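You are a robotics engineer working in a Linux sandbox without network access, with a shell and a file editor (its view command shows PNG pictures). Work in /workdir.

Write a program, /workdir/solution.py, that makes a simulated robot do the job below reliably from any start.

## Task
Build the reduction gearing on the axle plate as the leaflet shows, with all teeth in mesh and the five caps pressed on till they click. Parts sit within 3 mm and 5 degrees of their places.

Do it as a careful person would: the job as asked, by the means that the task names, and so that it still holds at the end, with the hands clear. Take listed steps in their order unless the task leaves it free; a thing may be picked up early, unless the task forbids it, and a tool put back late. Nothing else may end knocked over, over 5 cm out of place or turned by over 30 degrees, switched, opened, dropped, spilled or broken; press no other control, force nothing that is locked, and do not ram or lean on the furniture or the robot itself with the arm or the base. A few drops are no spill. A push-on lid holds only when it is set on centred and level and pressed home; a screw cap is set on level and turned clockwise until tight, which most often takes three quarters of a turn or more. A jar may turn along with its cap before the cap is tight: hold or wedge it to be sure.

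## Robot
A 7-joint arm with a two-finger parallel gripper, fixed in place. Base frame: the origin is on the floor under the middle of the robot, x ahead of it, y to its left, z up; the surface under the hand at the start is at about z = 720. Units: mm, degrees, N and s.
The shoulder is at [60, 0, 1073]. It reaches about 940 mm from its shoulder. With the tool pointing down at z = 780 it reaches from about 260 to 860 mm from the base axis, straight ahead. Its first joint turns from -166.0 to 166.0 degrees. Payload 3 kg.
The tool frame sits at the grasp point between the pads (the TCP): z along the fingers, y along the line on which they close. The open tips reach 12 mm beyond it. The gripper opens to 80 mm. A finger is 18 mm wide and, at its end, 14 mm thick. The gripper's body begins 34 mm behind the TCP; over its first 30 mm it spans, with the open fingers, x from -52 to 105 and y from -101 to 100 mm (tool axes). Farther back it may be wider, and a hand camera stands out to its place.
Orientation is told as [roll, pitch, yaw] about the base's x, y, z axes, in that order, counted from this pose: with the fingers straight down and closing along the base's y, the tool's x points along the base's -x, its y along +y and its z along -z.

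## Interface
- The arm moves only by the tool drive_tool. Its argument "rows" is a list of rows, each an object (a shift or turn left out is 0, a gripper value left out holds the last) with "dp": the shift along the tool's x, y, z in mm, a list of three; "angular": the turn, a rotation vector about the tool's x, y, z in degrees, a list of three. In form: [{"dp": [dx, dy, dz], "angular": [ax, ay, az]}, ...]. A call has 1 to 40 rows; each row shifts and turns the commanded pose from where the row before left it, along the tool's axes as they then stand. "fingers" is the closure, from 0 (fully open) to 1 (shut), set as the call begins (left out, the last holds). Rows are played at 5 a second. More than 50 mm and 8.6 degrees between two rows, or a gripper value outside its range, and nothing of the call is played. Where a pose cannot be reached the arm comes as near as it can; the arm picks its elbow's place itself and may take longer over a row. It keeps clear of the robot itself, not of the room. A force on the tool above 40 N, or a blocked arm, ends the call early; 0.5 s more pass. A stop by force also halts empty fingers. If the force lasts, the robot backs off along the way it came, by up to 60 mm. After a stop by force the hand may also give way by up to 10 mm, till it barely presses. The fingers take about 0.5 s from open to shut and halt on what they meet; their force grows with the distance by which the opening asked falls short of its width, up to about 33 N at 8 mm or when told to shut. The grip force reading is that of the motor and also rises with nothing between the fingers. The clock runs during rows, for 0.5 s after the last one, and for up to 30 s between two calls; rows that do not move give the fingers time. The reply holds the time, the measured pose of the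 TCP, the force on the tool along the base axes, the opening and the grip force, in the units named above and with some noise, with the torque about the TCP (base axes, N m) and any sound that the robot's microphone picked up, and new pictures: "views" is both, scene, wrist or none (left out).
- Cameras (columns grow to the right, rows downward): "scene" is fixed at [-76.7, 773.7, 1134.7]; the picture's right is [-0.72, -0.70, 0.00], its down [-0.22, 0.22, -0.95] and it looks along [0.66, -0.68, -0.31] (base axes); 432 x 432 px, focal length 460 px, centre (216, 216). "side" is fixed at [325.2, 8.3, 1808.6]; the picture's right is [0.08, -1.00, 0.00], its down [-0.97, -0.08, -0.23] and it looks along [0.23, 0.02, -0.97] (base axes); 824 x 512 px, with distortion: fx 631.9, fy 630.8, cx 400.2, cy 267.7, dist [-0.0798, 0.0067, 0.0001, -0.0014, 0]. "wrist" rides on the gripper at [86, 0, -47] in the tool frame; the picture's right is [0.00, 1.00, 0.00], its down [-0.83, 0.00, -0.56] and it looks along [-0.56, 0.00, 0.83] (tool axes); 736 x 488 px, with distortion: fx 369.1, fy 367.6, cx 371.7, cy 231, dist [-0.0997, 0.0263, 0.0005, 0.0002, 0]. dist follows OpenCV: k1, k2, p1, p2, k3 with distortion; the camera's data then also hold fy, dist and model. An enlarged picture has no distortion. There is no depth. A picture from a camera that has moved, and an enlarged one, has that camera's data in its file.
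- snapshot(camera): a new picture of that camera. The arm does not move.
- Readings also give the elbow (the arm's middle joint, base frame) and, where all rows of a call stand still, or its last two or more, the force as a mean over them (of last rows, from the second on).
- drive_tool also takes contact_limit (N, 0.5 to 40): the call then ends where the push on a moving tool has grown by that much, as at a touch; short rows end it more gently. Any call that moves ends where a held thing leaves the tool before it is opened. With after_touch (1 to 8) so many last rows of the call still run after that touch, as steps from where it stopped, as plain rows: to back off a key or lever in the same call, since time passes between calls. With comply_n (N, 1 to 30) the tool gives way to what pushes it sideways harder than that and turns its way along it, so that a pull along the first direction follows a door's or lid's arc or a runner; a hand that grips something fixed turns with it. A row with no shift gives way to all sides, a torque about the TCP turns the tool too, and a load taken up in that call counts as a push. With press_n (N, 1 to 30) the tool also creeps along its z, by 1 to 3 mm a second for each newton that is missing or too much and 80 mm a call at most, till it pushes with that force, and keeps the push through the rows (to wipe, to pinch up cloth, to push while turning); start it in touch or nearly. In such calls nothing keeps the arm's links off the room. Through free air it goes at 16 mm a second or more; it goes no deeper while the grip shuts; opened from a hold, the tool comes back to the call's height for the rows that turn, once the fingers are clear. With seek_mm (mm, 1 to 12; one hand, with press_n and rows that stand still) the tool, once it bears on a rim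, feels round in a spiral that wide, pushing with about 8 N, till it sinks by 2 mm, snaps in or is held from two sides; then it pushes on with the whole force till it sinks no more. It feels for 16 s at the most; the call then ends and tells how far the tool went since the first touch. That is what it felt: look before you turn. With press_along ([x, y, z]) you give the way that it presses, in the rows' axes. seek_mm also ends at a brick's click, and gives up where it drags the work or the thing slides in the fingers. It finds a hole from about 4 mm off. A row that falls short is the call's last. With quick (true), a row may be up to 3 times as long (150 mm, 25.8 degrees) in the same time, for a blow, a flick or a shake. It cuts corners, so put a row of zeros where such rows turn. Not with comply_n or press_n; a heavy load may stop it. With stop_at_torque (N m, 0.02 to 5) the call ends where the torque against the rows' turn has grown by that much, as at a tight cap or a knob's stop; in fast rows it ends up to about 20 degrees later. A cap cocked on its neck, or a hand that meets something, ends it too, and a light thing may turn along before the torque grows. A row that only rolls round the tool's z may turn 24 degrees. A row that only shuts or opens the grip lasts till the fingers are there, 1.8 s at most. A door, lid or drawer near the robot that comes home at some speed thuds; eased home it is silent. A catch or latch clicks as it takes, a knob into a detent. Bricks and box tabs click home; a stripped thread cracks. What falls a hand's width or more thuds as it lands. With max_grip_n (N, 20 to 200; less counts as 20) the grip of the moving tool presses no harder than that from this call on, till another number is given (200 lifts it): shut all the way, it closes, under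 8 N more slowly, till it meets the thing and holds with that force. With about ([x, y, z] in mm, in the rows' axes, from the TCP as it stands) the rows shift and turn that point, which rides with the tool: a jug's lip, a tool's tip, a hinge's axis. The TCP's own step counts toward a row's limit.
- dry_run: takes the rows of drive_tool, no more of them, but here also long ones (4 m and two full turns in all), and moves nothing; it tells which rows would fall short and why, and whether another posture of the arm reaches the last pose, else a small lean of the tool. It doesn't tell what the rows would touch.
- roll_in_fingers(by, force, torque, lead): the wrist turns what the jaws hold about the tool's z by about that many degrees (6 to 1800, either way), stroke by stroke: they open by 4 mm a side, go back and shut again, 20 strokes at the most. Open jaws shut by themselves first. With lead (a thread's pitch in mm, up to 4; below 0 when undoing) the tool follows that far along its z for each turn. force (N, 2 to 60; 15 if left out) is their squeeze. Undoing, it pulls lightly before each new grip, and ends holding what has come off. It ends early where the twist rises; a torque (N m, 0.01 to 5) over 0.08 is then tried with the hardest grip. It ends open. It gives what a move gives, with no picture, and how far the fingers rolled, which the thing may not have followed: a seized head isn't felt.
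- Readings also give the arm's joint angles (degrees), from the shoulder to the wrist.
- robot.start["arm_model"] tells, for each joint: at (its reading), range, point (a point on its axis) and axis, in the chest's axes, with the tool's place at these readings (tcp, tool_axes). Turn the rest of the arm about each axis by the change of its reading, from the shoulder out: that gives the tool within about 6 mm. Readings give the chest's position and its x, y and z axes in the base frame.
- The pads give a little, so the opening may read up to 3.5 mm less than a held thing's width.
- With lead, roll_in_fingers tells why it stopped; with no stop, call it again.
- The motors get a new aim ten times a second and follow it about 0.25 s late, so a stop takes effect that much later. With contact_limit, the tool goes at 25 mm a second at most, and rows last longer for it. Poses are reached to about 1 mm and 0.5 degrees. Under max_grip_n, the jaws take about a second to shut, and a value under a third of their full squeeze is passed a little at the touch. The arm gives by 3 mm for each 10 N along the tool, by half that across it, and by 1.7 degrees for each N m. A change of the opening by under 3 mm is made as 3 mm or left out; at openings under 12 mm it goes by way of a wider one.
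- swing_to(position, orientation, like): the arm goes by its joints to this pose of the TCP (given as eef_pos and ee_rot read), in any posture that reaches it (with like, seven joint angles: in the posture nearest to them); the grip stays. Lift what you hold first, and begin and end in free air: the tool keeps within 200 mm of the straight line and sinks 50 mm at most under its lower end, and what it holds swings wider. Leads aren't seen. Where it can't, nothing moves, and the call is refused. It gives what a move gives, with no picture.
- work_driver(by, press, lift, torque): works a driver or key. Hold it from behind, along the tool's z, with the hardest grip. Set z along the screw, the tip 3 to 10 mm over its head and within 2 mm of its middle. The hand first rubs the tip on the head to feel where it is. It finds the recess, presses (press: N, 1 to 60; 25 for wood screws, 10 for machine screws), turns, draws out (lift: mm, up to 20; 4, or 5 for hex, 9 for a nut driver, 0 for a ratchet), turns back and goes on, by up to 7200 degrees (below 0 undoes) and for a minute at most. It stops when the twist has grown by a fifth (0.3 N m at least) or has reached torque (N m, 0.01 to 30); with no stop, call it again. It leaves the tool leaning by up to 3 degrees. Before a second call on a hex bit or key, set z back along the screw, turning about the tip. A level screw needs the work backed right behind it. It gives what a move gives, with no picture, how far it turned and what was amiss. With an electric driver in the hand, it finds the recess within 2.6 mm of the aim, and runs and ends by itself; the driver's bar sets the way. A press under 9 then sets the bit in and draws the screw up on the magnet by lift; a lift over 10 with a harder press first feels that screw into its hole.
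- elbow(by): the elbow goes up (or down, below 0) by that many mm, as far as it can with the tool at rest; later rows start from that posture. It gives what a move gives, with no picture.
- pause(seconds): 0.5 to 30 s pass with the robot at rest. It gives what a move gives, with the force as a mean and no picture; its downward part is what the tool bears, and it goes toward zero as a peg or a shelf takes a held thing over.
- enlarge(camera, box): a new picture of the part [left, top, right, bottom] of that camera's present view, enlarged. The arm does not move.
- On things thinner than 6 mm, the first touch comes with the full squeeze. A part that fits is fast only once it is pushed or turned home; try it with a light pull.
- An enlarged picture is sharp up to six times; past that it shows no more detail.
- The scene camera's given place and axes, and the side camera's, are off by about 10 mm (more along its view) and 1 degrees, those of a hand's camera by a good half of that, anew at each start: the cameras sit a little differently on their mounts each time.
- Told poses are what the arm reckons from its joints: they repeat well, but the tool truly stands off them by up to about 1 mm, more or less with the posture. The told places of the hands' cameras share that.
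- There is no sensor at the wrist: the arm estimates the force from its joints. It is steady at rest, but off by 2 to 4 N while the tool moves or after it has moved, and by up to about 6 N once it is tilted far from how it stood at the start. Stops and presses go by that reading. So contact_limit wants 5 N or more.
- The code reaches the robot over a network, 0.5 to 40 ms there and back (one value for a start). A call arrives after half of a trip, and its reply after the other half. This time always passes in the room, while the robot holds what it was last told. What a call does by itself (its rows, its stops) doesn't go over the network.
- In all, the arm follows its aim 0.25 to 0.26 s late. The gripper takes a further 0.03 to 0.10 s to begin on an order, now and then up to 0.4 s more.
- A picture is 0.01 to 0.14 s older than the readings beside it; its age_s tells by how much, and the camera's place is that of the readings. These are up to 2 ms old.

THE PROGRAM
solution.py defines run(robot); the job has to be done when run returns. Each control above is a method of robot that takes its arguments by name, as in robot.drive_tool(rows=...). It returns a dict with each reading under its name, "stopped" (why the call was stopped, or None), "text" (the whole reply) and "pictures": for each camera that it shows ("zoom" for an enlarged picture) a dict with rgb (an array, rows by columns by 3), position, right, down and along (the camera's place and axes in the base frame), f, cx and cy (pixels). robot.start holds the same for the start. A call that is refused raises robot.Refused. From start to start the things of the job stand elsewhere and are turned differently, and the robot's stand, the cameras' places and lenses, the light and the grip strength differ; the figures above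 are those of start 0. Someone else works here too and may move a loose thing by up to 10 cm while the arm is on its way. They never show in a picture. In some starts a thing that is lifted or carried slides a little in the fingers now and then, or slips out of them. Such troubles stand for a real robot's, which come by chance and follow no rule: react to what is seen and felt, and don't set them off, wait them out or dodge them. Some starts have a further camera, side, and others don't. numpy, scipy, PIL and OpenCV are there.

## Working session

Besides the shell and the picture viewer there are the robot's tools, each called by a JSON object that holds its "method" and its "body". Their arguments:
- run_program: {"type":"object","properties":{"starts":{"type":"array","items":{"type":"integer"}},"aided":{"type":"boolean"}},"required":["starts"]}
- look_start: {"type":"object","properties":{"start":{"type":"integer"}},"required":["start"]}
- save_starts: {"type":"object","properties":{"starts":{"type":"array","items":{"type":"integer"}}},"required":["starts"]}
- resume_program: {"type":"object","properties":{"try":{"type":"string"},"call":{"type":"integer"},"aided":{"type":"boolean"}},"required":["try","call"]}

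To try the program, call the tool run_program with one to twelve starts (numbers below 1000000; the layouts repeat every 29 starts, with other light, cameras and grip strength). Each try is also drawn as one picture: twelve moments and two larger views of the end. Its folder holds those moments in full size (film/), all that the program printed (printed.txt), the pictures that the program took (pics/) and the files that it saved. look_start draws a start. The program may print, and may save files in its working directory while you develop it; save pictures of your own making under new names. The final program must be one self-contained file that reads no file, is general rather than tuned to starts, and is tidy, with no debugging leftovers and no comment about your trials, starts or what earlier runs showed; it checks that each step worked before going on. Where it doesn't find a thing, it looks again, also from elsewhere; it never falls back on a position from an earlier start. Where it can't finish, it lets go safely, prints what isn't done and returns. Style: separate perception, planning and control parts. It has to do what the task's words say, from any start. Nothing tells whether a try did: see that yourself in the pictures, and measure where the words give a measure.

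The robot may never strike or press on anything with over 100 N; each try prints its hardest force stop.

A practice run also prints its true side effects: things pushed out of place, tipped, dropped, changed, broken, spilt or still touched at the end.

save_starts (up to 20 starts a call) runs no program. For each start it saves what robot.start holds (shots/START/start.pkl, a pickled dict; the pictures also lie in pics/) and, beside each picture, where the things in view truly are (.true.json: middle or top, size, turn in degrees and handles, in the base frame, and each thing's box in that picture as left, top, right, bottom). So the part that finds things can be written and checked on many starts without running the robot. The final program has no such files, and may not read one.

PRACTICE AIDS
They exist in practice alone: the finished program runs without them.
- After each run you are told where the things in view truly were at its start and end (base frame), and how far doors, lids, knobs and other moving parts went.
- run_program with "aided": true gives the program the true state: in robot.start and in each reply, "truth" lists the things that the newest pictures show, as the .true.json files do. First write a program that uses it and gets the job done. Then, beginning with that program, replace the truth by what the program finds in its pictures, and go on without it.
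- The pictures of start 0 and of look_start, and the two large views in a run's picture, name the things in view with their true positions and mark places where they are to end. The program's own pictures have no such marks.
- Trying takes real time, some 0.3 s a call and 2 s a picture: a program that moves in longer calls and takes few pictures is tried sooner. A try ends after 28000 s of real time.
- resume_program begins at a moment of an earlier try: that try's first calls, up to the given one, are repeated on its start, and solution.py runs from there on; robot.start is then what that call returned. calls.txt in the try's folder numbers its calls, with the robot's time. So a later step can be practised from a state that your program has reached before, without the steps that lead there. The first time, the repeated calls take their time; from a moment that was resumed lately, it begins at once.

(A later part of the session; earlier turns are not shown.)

```bash
cd /workdir && cat src/g_job.py
```

```text
from f_control import *  # BUILD


# ======================================================================================
# The job
# ======================================================================================


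class Scout:
    """Takes the camera round and keeps the model of the world up to date."""

    def __init__(self, arm, planner, world):
        self.arm, self.planner, self.world = arm, planner, world
        self.surveys = 0

    def travel(self, goal):
        """Takes the hand over everything to a pose at travelling height."""
        arm, angles = self.arm, self.planner.kinematics.posture(goal)
        if angles is None:
            raise Setback("a pose is out of reach")
        arm.move(self.planner.above(arm.aim, arm.held), step=25)
        arm.move(*self.planner.route(arm.angles, arm.aim, goal, arm.held))
        arm.swing(goal, angles)

    def look_round(self):
        offset = (0, 7, -7)[self.surveys % 3]
        self.surveys += 1
        views = []
        for pose in self.planner.survey_poses(offset):
            self.travel(pose)
            views.append(self.arm.snapshot())
        return views

    def map_table(self, views):
        world = self.world
        leaflet, plate, board = find_leaflet(views), find_plate(views), find_board(views)
        if leaflet is not None:
            world.leaflet = leaflet
        if board is not None:
            world.board = board
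        if plate is not None and (world.plate is None or np.abs(apply(plate, AXLE_TIPS) - apply(world.plate, AXLE_TIPS)).max() > 8):
            if any(world.stacks) and abs(wrap(yaw_of(plate) - yaw_of(world.plate))) > 90:
                plate = plate @ turn(z=180)
            world.plate = plate
        if world.plate is None:
            raise Setback("the axle plate isn't seen")
        world.blobs = find_blobs(views, world)

    def calibrate(self):
        """Learns where the camera truly sits from the first gear that allows it."""
        gears = [blob for blob in self.world.blobs if blob.tint != "black" and len(blob.points) > 150]
        gears.sort(key=lambda blob: abs(np.hypot(*blob.middle[:2]) - 650) + 300 * (blob.tint == "yellow")
                   + 100 * (self.world.floor(blob.middle, 30) - TABLE_Z))
        for blob in gears[:4]:
            views, point = [], np.r_[blob.middle[:2], TABLE_Z + 7]
            for pose in self.planner.calibration_poses(point):
                self.travel(pose)
                views.append(self.arm.zoom(point, 115))
            if calibrate(views, Blob(blob.tint, point[None]), self.world):
                return
        raise Setback("no gear shows well enough to calibrate the camera on")

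    def survey(self, wanted):
        """Looks over the whole table, then closely at the plate and at lumps till the wanted kinds are found."""
        arm, world = self.arm, self.world
        arm.move(self.planner.above(arm.aim, arm.held), step=15)
        if arm.held is None:
            arm.open_to(FULL_OPENING)
        else:
            wanted.remove(arm.held.kind)
        views = self.look_round()
        if not arm.lens.calibrated:
            arm.lens.learn_white(views[4:])
            self.map_table(views)
            self.calibrate()
            world.plate = None
        self.map_table(views)
        self.inspect_plate()
        world.blobs = find_blobs(views, world)
        world.loose = [part for part in world.loose if self.absorb_blobs(part)]
        for misfit, blob in product((0.8, np.inf), sorted(world.blobs, key=lambda blob: -len(blob.points))):
            kinds = [kind for kind in KINDS if kind.tint == blob.tint and (len(blob.points) > 150 or not kind.teeth)
                     and wanted.count(kind) > sum(part.kind is kind for part in world.loose)]
            if blob in world.blobs and any(abs(np.log(len(blob.points) / kind.lump)) < misfit for kind in kinds):
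                self.inspect(blob, kinds)
        world.blobs = []

    def absorb_blobs(self, part):
        """Drops the lumps that this part accounts for; tells whether there were any."""
        surface = KDTree(part.points)
        own = [blob for blob in self.world.blobs if np.median(surface.query(blob.points)[0]) < 4 + 4 * bool(part.kind.teeth)]
        self.world.blobs = [blob for blob in self.world.blobs if blob not in own]
        return any(blob.tint == part.kind.tint for blob in own)

    def look_at(self, thing, earlier, height):
        pose = self.planner.next_look(thing, earlier)
        if pose is None:
            return []
        self.travel(pose)
        return [self.arm.zoom(thing.middle, height)]

    def inspect(self, blob, kinds):
        """Looks at a lump from several sides, and puts the part that it is into the world."""
        world, views, part, score = self.world, [], None, 0.0
        height = 100 if any(kind.teeth for kind in kinds) else 75
        for enough in (np.inf, 1.35, FAIR_FIT):
            views += self.look_at(blob, views, height)
            if len(views) > 1:
                part, score = identify(views, blob, kinds, world)
            if score > enough:
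                break
        print("inspect", blob.tint, len(blob.points), blob.middle.round(), len(views), part and (part.kind.name, part.middle.round(1), round(part.pose[2, 3], 1), round(tilt_of(part.pose))), round(score, 2))  # DEBUG
        world.blobs = [other for other in world.blobs if other is not blob]
        if score > FAIR_FIT and all(np.linalg.norm(part.middle - other.middle) > 6 for other in world.loose + world.mounted()):
            part.pose = resting(part, world)
            world.loose.append(part)
            self.absorb_blobs(part)

    def inspect_plate(self):
        world, views = self.world, []
        axles = Blob("steel", apply(world.plate, AXLES.surface))
        for _ in range(3):
            views += self.look_at(axles, views, 170)
        pose, support = track_plate(views, world, 2, 8.0)
        print("plate", pose[:3, 3].round(1), round(yaw_of(pose), 2), round(support, 2))  # DEBUG
        if support < 0.3:
            raise Setback("the axle plate doesn't show clearly")
        world.plate = pose


class Builder:
    """Does the leaflet's steps one by one, and checks each."""

    ATTEMPTS = 9

    def __init__(self, robot):
        self.arm, self.world = Arm(robot), World()
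        self.planner = Planner(Kinematics(robot.start), self.world, self.arm.lens)
        self.scout = Scout(self.arm, self.planner, self.world)
        self.steps = list(STEPS)
        self.failed_grasps = []
        self.stale = True

    def build(self):
        while self.steps and self.do_step(*self.steps[0]):
            self.steps.pop(0)
        self.withdraw()
        for kind, axle in self.steps:
            print(f"Not done: the {kind.name} on axle {axle + 1}.")

    def do_step(self, kind, axle):
        self.failed_grasps = []
        for _ in range(self.ATTEMPTS):
            print("STEP", kind.name, axle)  # DEBUG
            try:
                if self.attempt(kind, axle):
                    return True
            except Setback as setback:
                print(f"The {kind.name} for axle {axle + 1}: {setback}; looking again.")
                self.stale = True
        return False

    def attempt(self, kind, axle):
        """Mounts a part of this kind, or brings one into a better place; tells whether it is mounted."""
        world = self.world
        if self.stale or not any(part.kind is kind for part in world.loose):
            self.scout.survey([step[0] for step in self.steps])
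            self.stale = False
        if self.arm.held is not None:
            self.set_down()
        seat = world.plate @ world.seat(kind, axle)
        parts = sorted((part for part in world.loose if part.kind is kind),
                       key=lambda part: np.linalg.norm(place_of(part.pose) - place_of(seat)))
        if not parts:
            raise Setback("none is seen")
        if flat_distance(place_of(parts[0].pose), place_of(seat)) < 2 and abs(parts[0].pose[2, 3] - seat[2, 3]) < 2.5:
            world.loose.remove(parts[0])
            self.complete(kind, axle, inverse(world.plate) @ parts[0].pose)
            return True
        parts.sort(key=lambda part: np.hypot(*part.middle[:2]))
        for part in parts + self.planner.neighbours(parts):
            grasp = self.planner.grasp(part, axle if part in parts else None, self.failed_grasps)
            if grasp is not None:
                self.pick(part, grasp)
                if grasp.direct:
                    self.mount(axle)
                else:
                    self.set_down()
                return grasp.direct
        raise Setback("the hand can't get at it")

    def pick(self, part, grasp):
        arm, world = self.arm, self.world
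        tool = part.pose @ inverse(grasp.grip)
        out = way_out(tool) * 34
        self.scout.travel(self.planner.above(shift(*out) @ tool))
        arm.open_to(grasp.opening)
        self.failed_grasps.append(tool)
        try:
            if not arm.feel_towards(shift(*out) @ tool, step=5):
                raise Setback("something is in the way above it")
            seen, score = track_loose(arm.zoom(part.middle, 2 * part.kind.shape.radius + 30), part, world)
        finally:
            world.loose.remove(part)
        print("  pregrasp", (seen.middle - part.middle).round(2), round(wrap(yaw_of(seen.pose) - yaw_of(part.pose)), 1), round(score, 2))  # DEBUG
        if score < 0.8:
            self.failed_grasps.pop()
            raise Setback("it is no longer where it was")
        tool = seen.pose @ inverse(grasp.grip)
        arm.move(shift(*out * 0.8) @ tool)
        arm.feel_towards(tool, step=4)
        if np.linalg.norm(place_of(arm.tool) - place_of(tool)) > 2.5:
            raise Setback("the fingers don't get round it")
        grip = inverse(arm.tool) @ seen.pose
        arm.shut()
        print("  grip", arm.opening, (place_of(grip) - place_of(grasp.grip)).round(2))  # DEBUG
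        if not -3.5 < arm.opening - grasp.waist.width < 1.5:
            arm.open_to(grasp.opening)
            raise Setback("the fingers didn't close on it")
        self.failed_grasps.pop()
        arm.held = replace(grasp, grip=shift(*(place_of(grip) - place_of(grasp.grip)) * (1, 0, 1)) @ grasp.grip)
        arm.move(shift(*out) @ arm.aim, step=10)

    def set_down(self):
        """Puts the held part on a free spot of the table and looks how it stands there."""
        arm, grasp = self.arm, self.arm.held
        tool = self.planner.setting_down(grasp, place_of(arm.tool))
        if tool is None:
            raise Setback("there is no free spot to set it down")
        print("  set down", place_of(tool).round(), np.round(best_release(grasp), 1), round(tilt_of(tool @ grasp.grip)), (apply(tool, grasp.points)[:, 2].min() - 720).round(1))  # DEBUG
        self.scout.travel(self.planner.above(tool, grasp))
        arm.feel_towards(tool, step=4)
        print("   at", (place_of(arm.tool) - place_of(tool)).round(1))  # DEBUG
        blob = Blob(grasp.kind.tint, apply(arm.tool, grasp.points))
        arm.open_to(grasp.waist.width + 6)
        arm.open_to(min(grasp.waist.width + 24, FULL_OPENING))
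        arm.move(self.planner.above(arm.aim), step=15)
        arm.open_to(FULL_OPENING)
        self.scout.inspect(blob, [grasp.kind])

    def check_grip(self):
        """Measures how the held part sits in the fingers now."""
        arm, held = self.arm, self.arm.held
        view = arm.zoom(apply(arm.tool @ held.grip, held.kind.shape.middle), 2 * held.kind.shape.radius + 20)
        grip, support = track_held(view, held.kind, held.grip, self.world)
        print("  held", (place_of(grip) - place_of(held.grip)).round(2), Rotation.from_matrix(grip[:3, :3] @ held.grip[:3, :3].T).as_rotvec(degrees=True).round(1), round(support, 2), arm.opening)  # DEBUG
        if support > 0.3:
            held.grip = grip

    def check_plate(self, axle):
        """Measures where the plate is from the hand's present place over this axle; gives the view."""
        arm, world = self.arm, self.world
        view = arm.zoom(apply(world.plate, AXLE_TIPS[axle] - UP * 18), 115)
        screens = [] if arm.held is None else [(arm.held.kind.shape, arm.tool @ arm.held.grip)]
        pose, support = track_plate([view], world, axle, 2.0, screens)
        print("  plate", (apply(pose, AXLE_TIPS[axle]) - apply(world.plate, AXLE_TIPS[axle])).round(2), round(pose[2, 3], 1), round(yaw_of(pose), 2), round(support, 2))  # DEBUG
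        if support < 0.3:
            raise Setback("the plate is no longer where it was")
        world.plate = pose
        return view

    def mount(self, axle):
        arm, world, grasp = self.arm, self.world, self.arm.held
        home = self.planner.mounting(grasp, axle)
        if home is None:
            raise Setback("the hand has no room at the axle")
        self.thread(axle, home)
        if grasp.kind is CRANK:
            self.point_crank(axle)
        released = inverse(world.plate) @ arm.tool @ grasp.grip
        arm.open_to(grasp.waist.width + 9)
        arm.move(raised(arm.aim, world.plate[2, 3] + AXLE_TIPS[axle, 2] + 32 - arm.aim[2, 3]), step=15)
        arm.open_to(50)
        home = world.seat(grasp.kind, axle) @ turn(z=yaw_of(released))
        pose, support = track_seated(self.check_plate(axle), grasp.kind, home, world)
        print("  seated", (place_of(pose) - place_of(home)).round(2), round(wrap(yaw_of(pose) - yaw_of(home)), 1), round(support, 2))  # DEBUG
        if support < 0.3 or abs(pose[2, 3] - home[2, 3]) > 2.8:
            raise Setback("it doesn't show on its seat")
        self.complete(grasp.kind, axle, pose)

    def complete(self, kind, axle, pose):
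        """Presses a cap home, and enters the part as mounted."""
        if kind is CAP:
            self.press_cap(axle)
        self.world.stacks[axle].append(Part(kind, self.world.seat(kind, axle) @ turn(z=yaw_of(pose))))

    def thread(self, axle, home):
        """Brings the held part down its axle to its home, aiming anew where it catches on the tip or on teeth."""
        arm, world, held = self.arm, self.world, self.arm.held
        tip = AXLE_TIPS[axle, 2] - home[2, 3]

        def tool_at(height):
            return world.plate @ shift(*aside, height) @ home @ turn(z=spin) @ inverse(held.grip)

        asides = iter([(0, 0), *circle(1.2, 5)])
        spins = iter(np.array([1, -1, 2, -2, 3, -3, 4, 0]) * 45 / max(held.kind.teeth, 1))
        aside, spin, height = (0, 0), 0.0, np.inf
        self.scout.travel(self.planner.above(tool_at(tip + 12), held))
        while aside is not None and spin is not None:
            if height > tip - 3:
                arm.feel_towards(tool_at(tip + 14), step=5)
                self.check_grip()
                self.check_plate(axle)
                arm.move(tool_at(tip + 7), step=10)
            else:
                arm.move(raised(arm.aim, 2.0), tool_at(height + 2.0), step=2)
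            goal = tool_at(-1.0)
            lowest = self.planner.lowest_on_axle(goal, axle)
            arm.feel_towards(lowest, step=2.5)
            print("  down", (place_of(arm.tool) - place_of(lowest)).round(1), arm.force, arm.opening)  # DEBUG
            if arm.tool[2, 3] - lowest[2, 3] < (5.0 if held.kind is CAP else 3.2):
                return
            self.check_grip()
            height = (inverse(world.plate) @ arm.tool @ held.grip)[2, 3] - home[2, 3]
            print("  height", round(height, 1), "tip", tip)  # DEBUG
            if height < 2.8:
                return
            if height > tip - 3 or not held.kind.teeth:
                aside, height = next(asides, None), np.inf
            else:
                spin = next(spins, None)
        raise Setback("it doesn't go down its axle")

    def point_crank(self, axle):
        """Turns the crank, and the gears with it, till it points away from them as in the leaflet."""
        arm = self.arm
        hub = apply(self.world.plate, AXLE_TIPS[axle])
        angle = wrap(yaw_of(self.world.plate) - yaw_of(arm.tool @ arm.held.grip))
        arm.move(raised(arm.aim, 1.2), shift(*hub) @ turn(z=angle) @ shift(*-hub) @ raised(arm.aim, 1.2), step=2)

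    def press_cap(self, axle):
        """Presses on the cap with shut fingers till it clicks."""
        arm, world = self.arm, self.world
        fingertips = Grasp(CAP, Waist(0, 0, 0), shift(z=PAD_TIP + CAP.height) @ TOOL_DOWN, 0, True)
        tip = apply(world.plate, AXLE_TIPS[axle])
        if flat_distance(place_of(arm.tool), tip) > 5:
            home = self.planner.mounting(fingertips, axle)
            if home is None:
                raise Setback("the hand has no room to press it")
            self.scout.travel(self.planner.above(world.plate @ home @ inverse(fingertips.grip)))
        arm.shut()
        pressed = shift(*tip + UP * (CAP.height - CAP_DEPTH + PAD_TIP)) @ attitude(yaw_of(arm.aim))
        arm.feel_towards(raised(pressed, 6), step=4)
        arm.feel_towards(raised(pressed, -1))
        touch, idle = arm.tool[2, 3], arm.force.copy()
        capped = sum(part.kind is CAP for part in world.mounted())
        while self.clicks() <= capped and arm.force[2] - idle[2] < 32 and touch - arm.aim[2, 3] < 20:
            arm.follow([shift(*(arm.force - idle)[:2] * 0.1, -1.2) @ arm.aim], rest=1)
        print("  press", round(touch - pressed[2, 3], 1), round(arm.tool[2, 3] - pressed[2, 3], 1), arm.force, arm.sounds)  # DEBUG
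        arm.move(raised(pressed, 0), raised(pressed, 15), step=6)
        if self.clicks() <= capped:
            raise Setback("it didn't click")

    def clicks(self):
        return sum("snap" in sound or "click" in sound for sound in self.arm.sounds)

    def withdraw(self):
        """Lets go safely and takes the hand clear."""
        arm = self.arm
        try:
            if arm.held is not None:
                self.set_down()
            arm.move(raised(self.planner.above(arm.aim), 60), step=25)
            arm.open_to(FULL_OPENING)
        except Setback as setback:
            print(f"While withdrawing: {setback}.")


def run(robot):
    Builder(robot).build()
```

```bash
cd /workdir && cat src/c_vision.py
```

```text
from b_models import *  # BUILD
# ======================================================================================
# Perception: pictures, and fitting models to them
# ======================================================================================


class Lens:
    """What is learnt about the hand camera: its place on the tool and its colour cast."""

    def __init__(self, picture, tool):
        self.told_mounts = []
        self.white = np.ones(3)
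        self.mount = inverse(tool) @ self.told_pose(picture)
        self.doubt, self.calibrated = 12.0, False

    @staticmethod
    def told_pose(picture):
        pose = shift(*picture["position"])
        axes = np.array([picture["right"], picture["down"], picture["along"]]).T
        pose[:3, :3] = Rotation.from_matrix(axes).as_matrix()
        return pose

    def tool_pose(self, picture, reading):
        """The tool's pose as the mean of its reading and of what the camera's told place implies."""
        told = self.told_pose(picture)
        self.told_mounts.append(inverse(reading) @ told)
        return mean_pose([reading, told @ inverse(mean_pose(self.told_mounts))])

    def learn_white(self, views):
        """Takes the bare table, which fills most of the upper half of these views, as grey."""
        pixels = np.vstack([view.smooth[:len(view.smooth) // 2:4, ::4].reshape(-1, 3) for view in views])
        self.white = np.median(pixels / (pixels.mean(axis=1, keepdims=True) + 1e-3), axis=0)


class View:
    """A picture of the hand camera, whole or enlarged, with all that relates it to the room."""

    def __init__(self, picture, tool, hand, lens, enlarged=False):
        """hand holds the boxes, in the tool's frame, that stand in the camera's way."""
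        self.rgb = np.ascontiguousarray(picture["rgb"], np.uint8)
        self.smooth = cv2.GaussianBlur(self.rgb.astype(np.float32), (0, 0), 0.8)
        self.size = np.array(self.rgb.shape[1::-1])
        self.focal = np.array([picture["f"], picture.get("fy", picture["f"])], float)
        self.centre = np.array([picture["cx"], picture["cy"]]) - 0.5
        self.distortion = np.array(picture.get("dist", np.zeros(5)), float)
        self.tool, self.hand, self.lens, self.enlarged = tool, hand, lens, enlarged

    @property
    def camera(self):
        return self.tool @ self.lens.mount

    def pixels(self, points):
        """Where points that are given in the camera's frame lie in the picture."""
        depth = np.maximum(points[..., 2], 1.0)
        x, y = points[..., 0] / depth, points[..., 1] / depth
        if self.distortion.any():
            k1, k2, p1, p2, k3 = self.distortion
            r2 = np.minimum(x * x + y * y, 3.0)
            gain = 1 + r2 * (k1 + r2 * (k2 + r2 * k3))
            x, y = (x * gain + 2 * p1 * x * y + p2 * (r2 + 2 * x * x),
                    y * gain + 2 * p2 * x * y + p1 * (r2 + 2 * y * y))
        return np.stack([x, y], axis=-1) * self.focal + self.centre

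    def project(self, points):
        return self.pixels(apply(inverse(self.camera), points))

    def rays(self, pixels):
        matrix = np.array([[self.focal[0], 0, self.centre[0]], [0, self.focal[1], self.centre[1]], [0, 0, 1]])
        flat = cv2.undistortPointsIter(np.array(pixels, float).reshape(-1, 1, 2), matrix, self.distortion,
                                       None, None, (3, 30, 1e-6)).reshape(-1, 2)
        return np.c_[flat, np.ones(len(flat))] @ self.camera[:3, :3].T

    def on_level(self, pixels, z):
        """The points at height z that these pixels show."""
        eye, rays = place_of(self.camera), self.rays(pixels)
        return eye + rays * ((z - eye[2]) / np.minimum(rays[:, 2:], -0.02))

    def scale_at(self, point):
        """Pixels for each mm at this point."""
        return self.focal[0] / max(apply(inverse(self.camera), point)[2], 20.0)

    def frames(self, pixels, border=4):
        return ((pixels > border) & (pixels < self.size - 1 - border)).all(axis=-1)

    def fingers_hide(self, points, margin):
        """Which of the points, given in the camera's frame, lie behind a finger."""
        points = apply(self.lens.mount, points)
        return leaving_distance(grown(self.hand, margin), points, place_of(self.lens.mount) - points) > 0

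    def hand_mask(self):
        mask = np.zeros(self.rgb.shape[:2], np.uint8)
        for corners in box_corners(grown(self.hand, self.lens.doubt)):
            pixels = self.pixels(apply(inverse(self.lens.mount), corners)).clip(-2e4, 2e4)
            cv2.fillConvexPoly(mask, cv2.convexHull(pixels.astype(np.int32)), 1)
        return mask > 0

    def covered_by(self, points, margin):
        """Where the picture shows a thing with these points on it, or its surroundings up to margin mm."""
        empty = np.ones(self.rgb.shape[:2], np.uint8)
        pixels = self.project(points)
        framed = self.frames(pixels, 0)
        if not framed.any():
            return empty == 0
        columns, rows = np.rint(pixels[framed]).astype(int).T
        empty[rows, columns] = 0
        return cv2.distanceTransform(empty, cv2.DIST_L2, 3) < margin * self.scale_at(points[framed].mean(axis=0))

    @cached_property
    def features(self):
        grey = cv2.cvtColor(self.rgb, cv2.COLOR_RGB2GRAY)
        return cv2.SIFT_create(1500).detectAndCompute(grey, (~self.hand_mask()).astype(np.uint8))

    @cached_property
    def relief(self):
        """The picture with its dark shades spread, so that edges show in them as well."""
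        return 20 * np.sqrt(self.smooth + 4)

    @cached_property
    def balanced(self):
        """The picture with the table's colour and brightness brought to one."""
        colours = cv2.GaussianBlur(self.smooth, (0, 0), 0.6) / self.lens.white.astype(np.float32)
        return colours / np.float32(np.percentile(colours[::4, ::4, 1], 70) + 1e-3)

    @cached_property
    def tints(self):
        """For each colour that the things have, where the picture shows it."""
        hue, saturation, value = cv2.split(cv2.cvtColor(self.balanced, cv2.COLOR_RGB2HSV))
        chroma = saturation * value
        vivid = (saturation > 0.3) & (chroma > 0.09)
        warm = (hue > 18) & (hue < 68)
        return {
            "red": vivid & ((hue < 16) | (hue > 335)),
            "yellow": warm & (chroma > 0.1) & (saturation > 0.6),
            "green": vivid & (hue > 100) & (hue < 175),
            "blue": vivid & (saturation > 0.4) & (hue > 205) & (hue < 255),
            "wood": warm & (saturation > 0.17) & (saturation <= 0.6) & (value > 0.4),
            "black": (value < 0.38) & (chroma < 0.1),
            "dusky": (value < 0.58) & (chroma < 0.12),
        }

    def mask(self, tint, world):
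        """Where a part's colour shows. Its paler shades count only beside the slab that has them too."""
        mask = self.tints[tint]
        if tint == "yellow":
            return mask | (self.tints["wood"] & ~self.slab_mask(BOARD, world.board))
        if tint == "black":
            return self.without_shadows(mask | (self.tints["dusky"] & ~self.slab_mask(SLAB, world.plate)))
        return mask

    def slab_mask(self, slab, pose):
        mask = np.zeros(self.rgb.shape[:2], np.uint8)
        if pose is not None:
            hull = cv2.convexHull(self.project(apply(pose, slab.surface)).clip(-2e4, 2e4).astype(np.int32))
            cv2.polylines(cv2.fillConvexPoly(mask, hull, 1), [hull], True, 1, 12 if self.enlarged else 6)
        return mask > 0

    def without_shadows(self, dark):
        """In an enlarged picture, what is black is darker, bluer or more sharply bordered than its shadow."""
        if not self.enlarged:
            return dark
        red, green, blue = cv2.split(cv2.GaussianBlur(self.balanced, (0, 0), 1.5))
        core = ndimage.binary_erosion((green < 0.16) | (dark & (blue + 0.02 > 1.07 * (red + 0.02))), iterations=2)
        core |= ndimage.binary_erosion(dark) & (cv2.dilate(blue, np.ones((7, 7))) > np.maximum(1.4 * blue, 0.6))
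        return cv2.watershed((0.75 * self.relief).astype(np.uint8), np.where(dark, 2 * core, 1).astype(np.int32)) == 2


def sample(image, pixels):
    pixels = pixels.astype(np.float32)
    return cv2.remap(image, pixels[..., 0], pixels[..., 1], cv2.INTER_LINEAR, borderMode=cv2.BORDER_REPLICATE)


def edge_pixels(view, edges, poses):
    """Where edge samples lie in the picture and how they run, at one or many poses in the camera's frame."""
    turns, places = np.swapaxes(poses[..., :3, :3], -1, -2), poses[..., None, :3, 3]
    pixels = view.pixels(edges[:, :3] @ turns + places)
    along = view.pixels((edges[:, :3] + 0.1 * edges[:, 3:]) @ turns + places) - pixels
    return pixels, along / (np.linalg.norm(along, axis=-1, keepdims=True) + 1e-12)


def visible_edges(view, shape, pose):
    """The edge samples of a shape, at this pose in the camera's frame, that the view can show."""
    edges = shape.edges_seen_from(place_of(inverse(pose)))
    seen = apply(pose, edges[:, :3])
    return edges[(seen[:, 2] > 20) & view.frames(view.pixels(seen)) & ~view.fingers_hide(seen, 0.5)]


def best_by_edges(views, shape, poses, tolerance):
    """Of many similar poses, the one at which the shape's edges meet the most contrast."""
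    poses = np.array(poses)
    evidence = np.zeros(len(poses))
    for view in views:
        seen = inverse(view.camera) @ poses
        edges = visible_edges(view, shape, seen[len(seen) // 2])
        if len(edges):
            stride = len(edges) // 400 + 1
            pixels, along = edge_pixels(view, edges[::stride], seen)
            across = along[..., ::-1] * (1, -1) * max(1.0, tolerance * view.scale_at(place_of(poses[0])))
            contrast = np.linalg.norm(sample(view.relief, pixels + across) - sample(view.relief, pixels - across), axis=2)
            evidence += stride * (contrast / (contrast + 25)).sum(axis=1)
    return poses[np.argmax(evidence)]


class EdgeMatch:
    """For each visible edge sample of a shape, the picture's edge that lies across from it."""

    def __init__(self, view, shape, pose, reach):
        """pose is the shape's in the camera's frame; edges are sought up to reach mm away."""
        edges = visible_edges(view, shape, pose)
        self.view, self.points = view, edges[:, :3]
        self.scale = view.focal[0] / apply(pose, self.points)[:, 2]
        pixels, along = edge_pixels(view, edges, pose)
        self.normals = along[:, ::-1] * (1, -1)
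        self.found, self.weights = pixels, np.zeros(0)
        if len(edges):
            offsets, self.weights = self.seek(pixels, along, int(max(3, reach * np.median(self.scale))))
            self.found = pixels + self.normals * offsets[:, None]

    def seek(self, pixels, along, span):
        steps = np.arange(-span - 2, span + 3)
        line = pixels[:, None] + self.normals[:, None] * steps[:, None]
        profile = sum(sample(self.view.relief, line + k * along[:, None]) for k in (-1.5, 0, 1.5)) / 3
        slope = np.linalg.norm(profile[:, 2:] - profile[:, :-2], axis=2) / 2
        inner = slope[:, 1:-1]
        peaks = (inner >= slope[:, 2:]) & (inner > slope[:, :-2])
        best = np.argmax(np.sqrt(inner) * peaks * np.exp(-0.7 * (steps[2:-2] / span) ** 2), axis=1)
        rows = np.arange(len(best))
        before, top, after = (slope[rows, best + k] for k in range(3))
        fine = (0.5 * (before - after) / np.minimum(before - 2 * top + after, -1e-6)).clip(-0.5, 0.5)
        return steps[2:-2][best] + fine, ((top - 1.5) / 5).clip(0, 1) * peaks[rows, best]

    def misses(self, pose):
        """By how many pixels the shape's edges miss those of the picture at this pose."""
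        return ((self.view.pixels(apply(pose, self.points)) - self.found) * self.normals).sum(axis=1)


def moved(pose, six, pivot=(0.0, 0.0, 0.0)):
    """The pose shifted and turned in the axes in which it is given, about a point of its own."""
    centre = apply(pose, pivot)
    return shift(*centre) @ nudge(six) @ shift(*-centre) @ pose


def refine_pose(views, shape, pose, reaches, spread):
    """Fits a shape's pose so that its edges fall on those of the pictures.

    spread tells how far it may be off in each of its three shifts and three turns. Gives the pose
    and its support: the share of the visible edges that the pictures bear out.
    """
    six, stiffness = np.zeros(6), 1 / np.square(np.maximum(spread, 1e-3))
    backs = [inverse(view.camera) for view in views]
    for reach in reaches:
        matches = [EdgeMatch(view, shape, back @ moved(pose, six, shape.middle), reach) for view, back in zip(views, backs)]
        strength = np.concatenate([match.weights for match in matches])
        scale = np.concatenate([match.scale for match in matches])
        if len(strength) < 8:
            return pose, 0.0

        def misses(trial):
            posed = moved(pose, trial, shape.middle)
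            return np.concatenate([match.misses(back @ posed) for match, back in zip(matches, backs)])

        tolerance = np.maximum(0.5, reach * scale / 4)
        miss = misses(six)
        slopes = np.array([(misses(six + step) - miss) * 1e3 for step in np.eye(6) * 1e-3]).T
        for leniency in (3, 2, 1, 1, 1):
            weights = strength / (1 + (miss / (tolerance * leniency)) ** 2) ** 2 / (3 * tolerance) ** 2
            step = -np.linalg.solve(slopes.T @ (slopes * weights[:, None]) + np.diag(stiffness),
                                    slopes.T @ (weights * miss) + stiffness * six)
            six, miss = six + step, miss + slopes @ step
    return moved(pose, six, shape.middle), float(np.mean(strength * (np.abs(miss) < np.maximum(0.8, 0.3 * scale))))


class Outline:
    """The patch of one colour around a point of a view, with which silhouettes are compared."""

    SCALE = 3.0

    def __init__(self, view, mask, unknown, point, radius):
        self.view, self.back = view, inverse(view.camera)
        self.factor = self.SCALE / view.scale_at(point)
        side = int(2 * radius * self.SCALE)
        self.origin = view.project(point) * self.factor - side / 2
        warp = np.c_[np.eye(2) * self.factor, -self.origin]
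        self.known = cv2.warpAffine((~(unknown | view.hand_mask())).astype(np.float32), warp, (side, side))
        self.mask = cv2.warpAffine(mask.astype(np.float32), warp, (side, side)) * self.known

    def draw(self, shape, pose):
        """The silhouette of the shape's coloured prisms, and where it can be compared with the patch."""
        coloured, other = np.zeros((2, *self.mask.shape), np.uint8)
        for prism in shape.prisms:
            pixels = self.view.pixels(apply(self.back @ pose, prism.corners)) * self.factor - self.origin
            pixels = np.rint(pixels.clip(-2e3, 2e3) * 16).astype(np.int32)
            for piece in prism.pieces:
                cv2.fillConvexPoly(coloured if prism.tinted else other, cv2.convexHull(pixels[piece]), 1, cv2.LINE_8, 4)
        return coloured, self.known * (1 - other * coloured)

    def shrunk(self, image, pixel):
        side = max(8, int(len(image) / (pixel * self.SCALE)))
        return cv2.resize(image.astype(np.float32), (side, side), interpolation=cv2.INTER_AREA)

    def difference(self, shape, pose, blur):
        drawn, known = self.draw(shape, pose)
        return cv2.GaussianBlur(self.shrunk((drawn - self.mask) * known, blur), (0, 0), 1.0).ravel() * blur

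    def overlap(self, shape, pose):
        """The most that the silhouette, shifted a little, covers of the patch, less what it covers beside it."""
        drawn = self.shrunk(self.draw(shape, pose)[0], 1.0)[8:-8, 8:-8]
        return float(cv2.matchTemplate(self.shrunk(2 * self.mask - self.known, 1.0), drawn, cv2.TM_CCORR).max())

    def agreement(self, shape, pose):
        """Near 1 where the colour fills the silhouette and ends at its border."""
        drawn, known = self.draw(shape, pose)
        around = cv2.dilate(drawn, cv2.getStructuringElement(cv2.MORPH_ELLIPSE, (9, 9))) - drawn
        border = cv2.erode(drawn, np.ones((3, 3))) - cv2.erode(drawn, np.ones((7, 7)))

        def filled(region):
            return float((self.mask * known * region).sum() / ((known * region).sum() + 10))

        return min(filled(border), filled(drawn) + 0.08) - filled(around)


def fit_outline(outlines, shape, pose, spread, blurs):
    """The pose near this one whose silhouettes cover the patches best; what has no spread stays."""
    spread = np.array(spread, float)
    free = np.flatnonzero(spread)
    steps = np.diag([0.7, 0.7, 0.7, 3.0, 3.0, 3.0])[free]
    six, stiffness = np.zeros(6), 1 / spread[free] ** 2
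    for blur in blurs:
        def gap(trial):
            posed = moved(pose, trial, shape.middle)
            return np.concatenate([outline.difference(shape, posed, blur) for outline in outlines])

        slopes = np.array([(gap(six + step) - gap(six - step)) / (2 * step.sum()) for step in steps]).T
        step = np.linalg.solve(slopes.T @ slopes + np.diag(stiffness + 1e-3), slopes.T @ gap(six) + stiffness * six[free])
        six[free] -= step / max(1.0, np.abs(step / steps.sum(axis=1)).max() / 8)
    return moved(pose, six, shape.middle)
```

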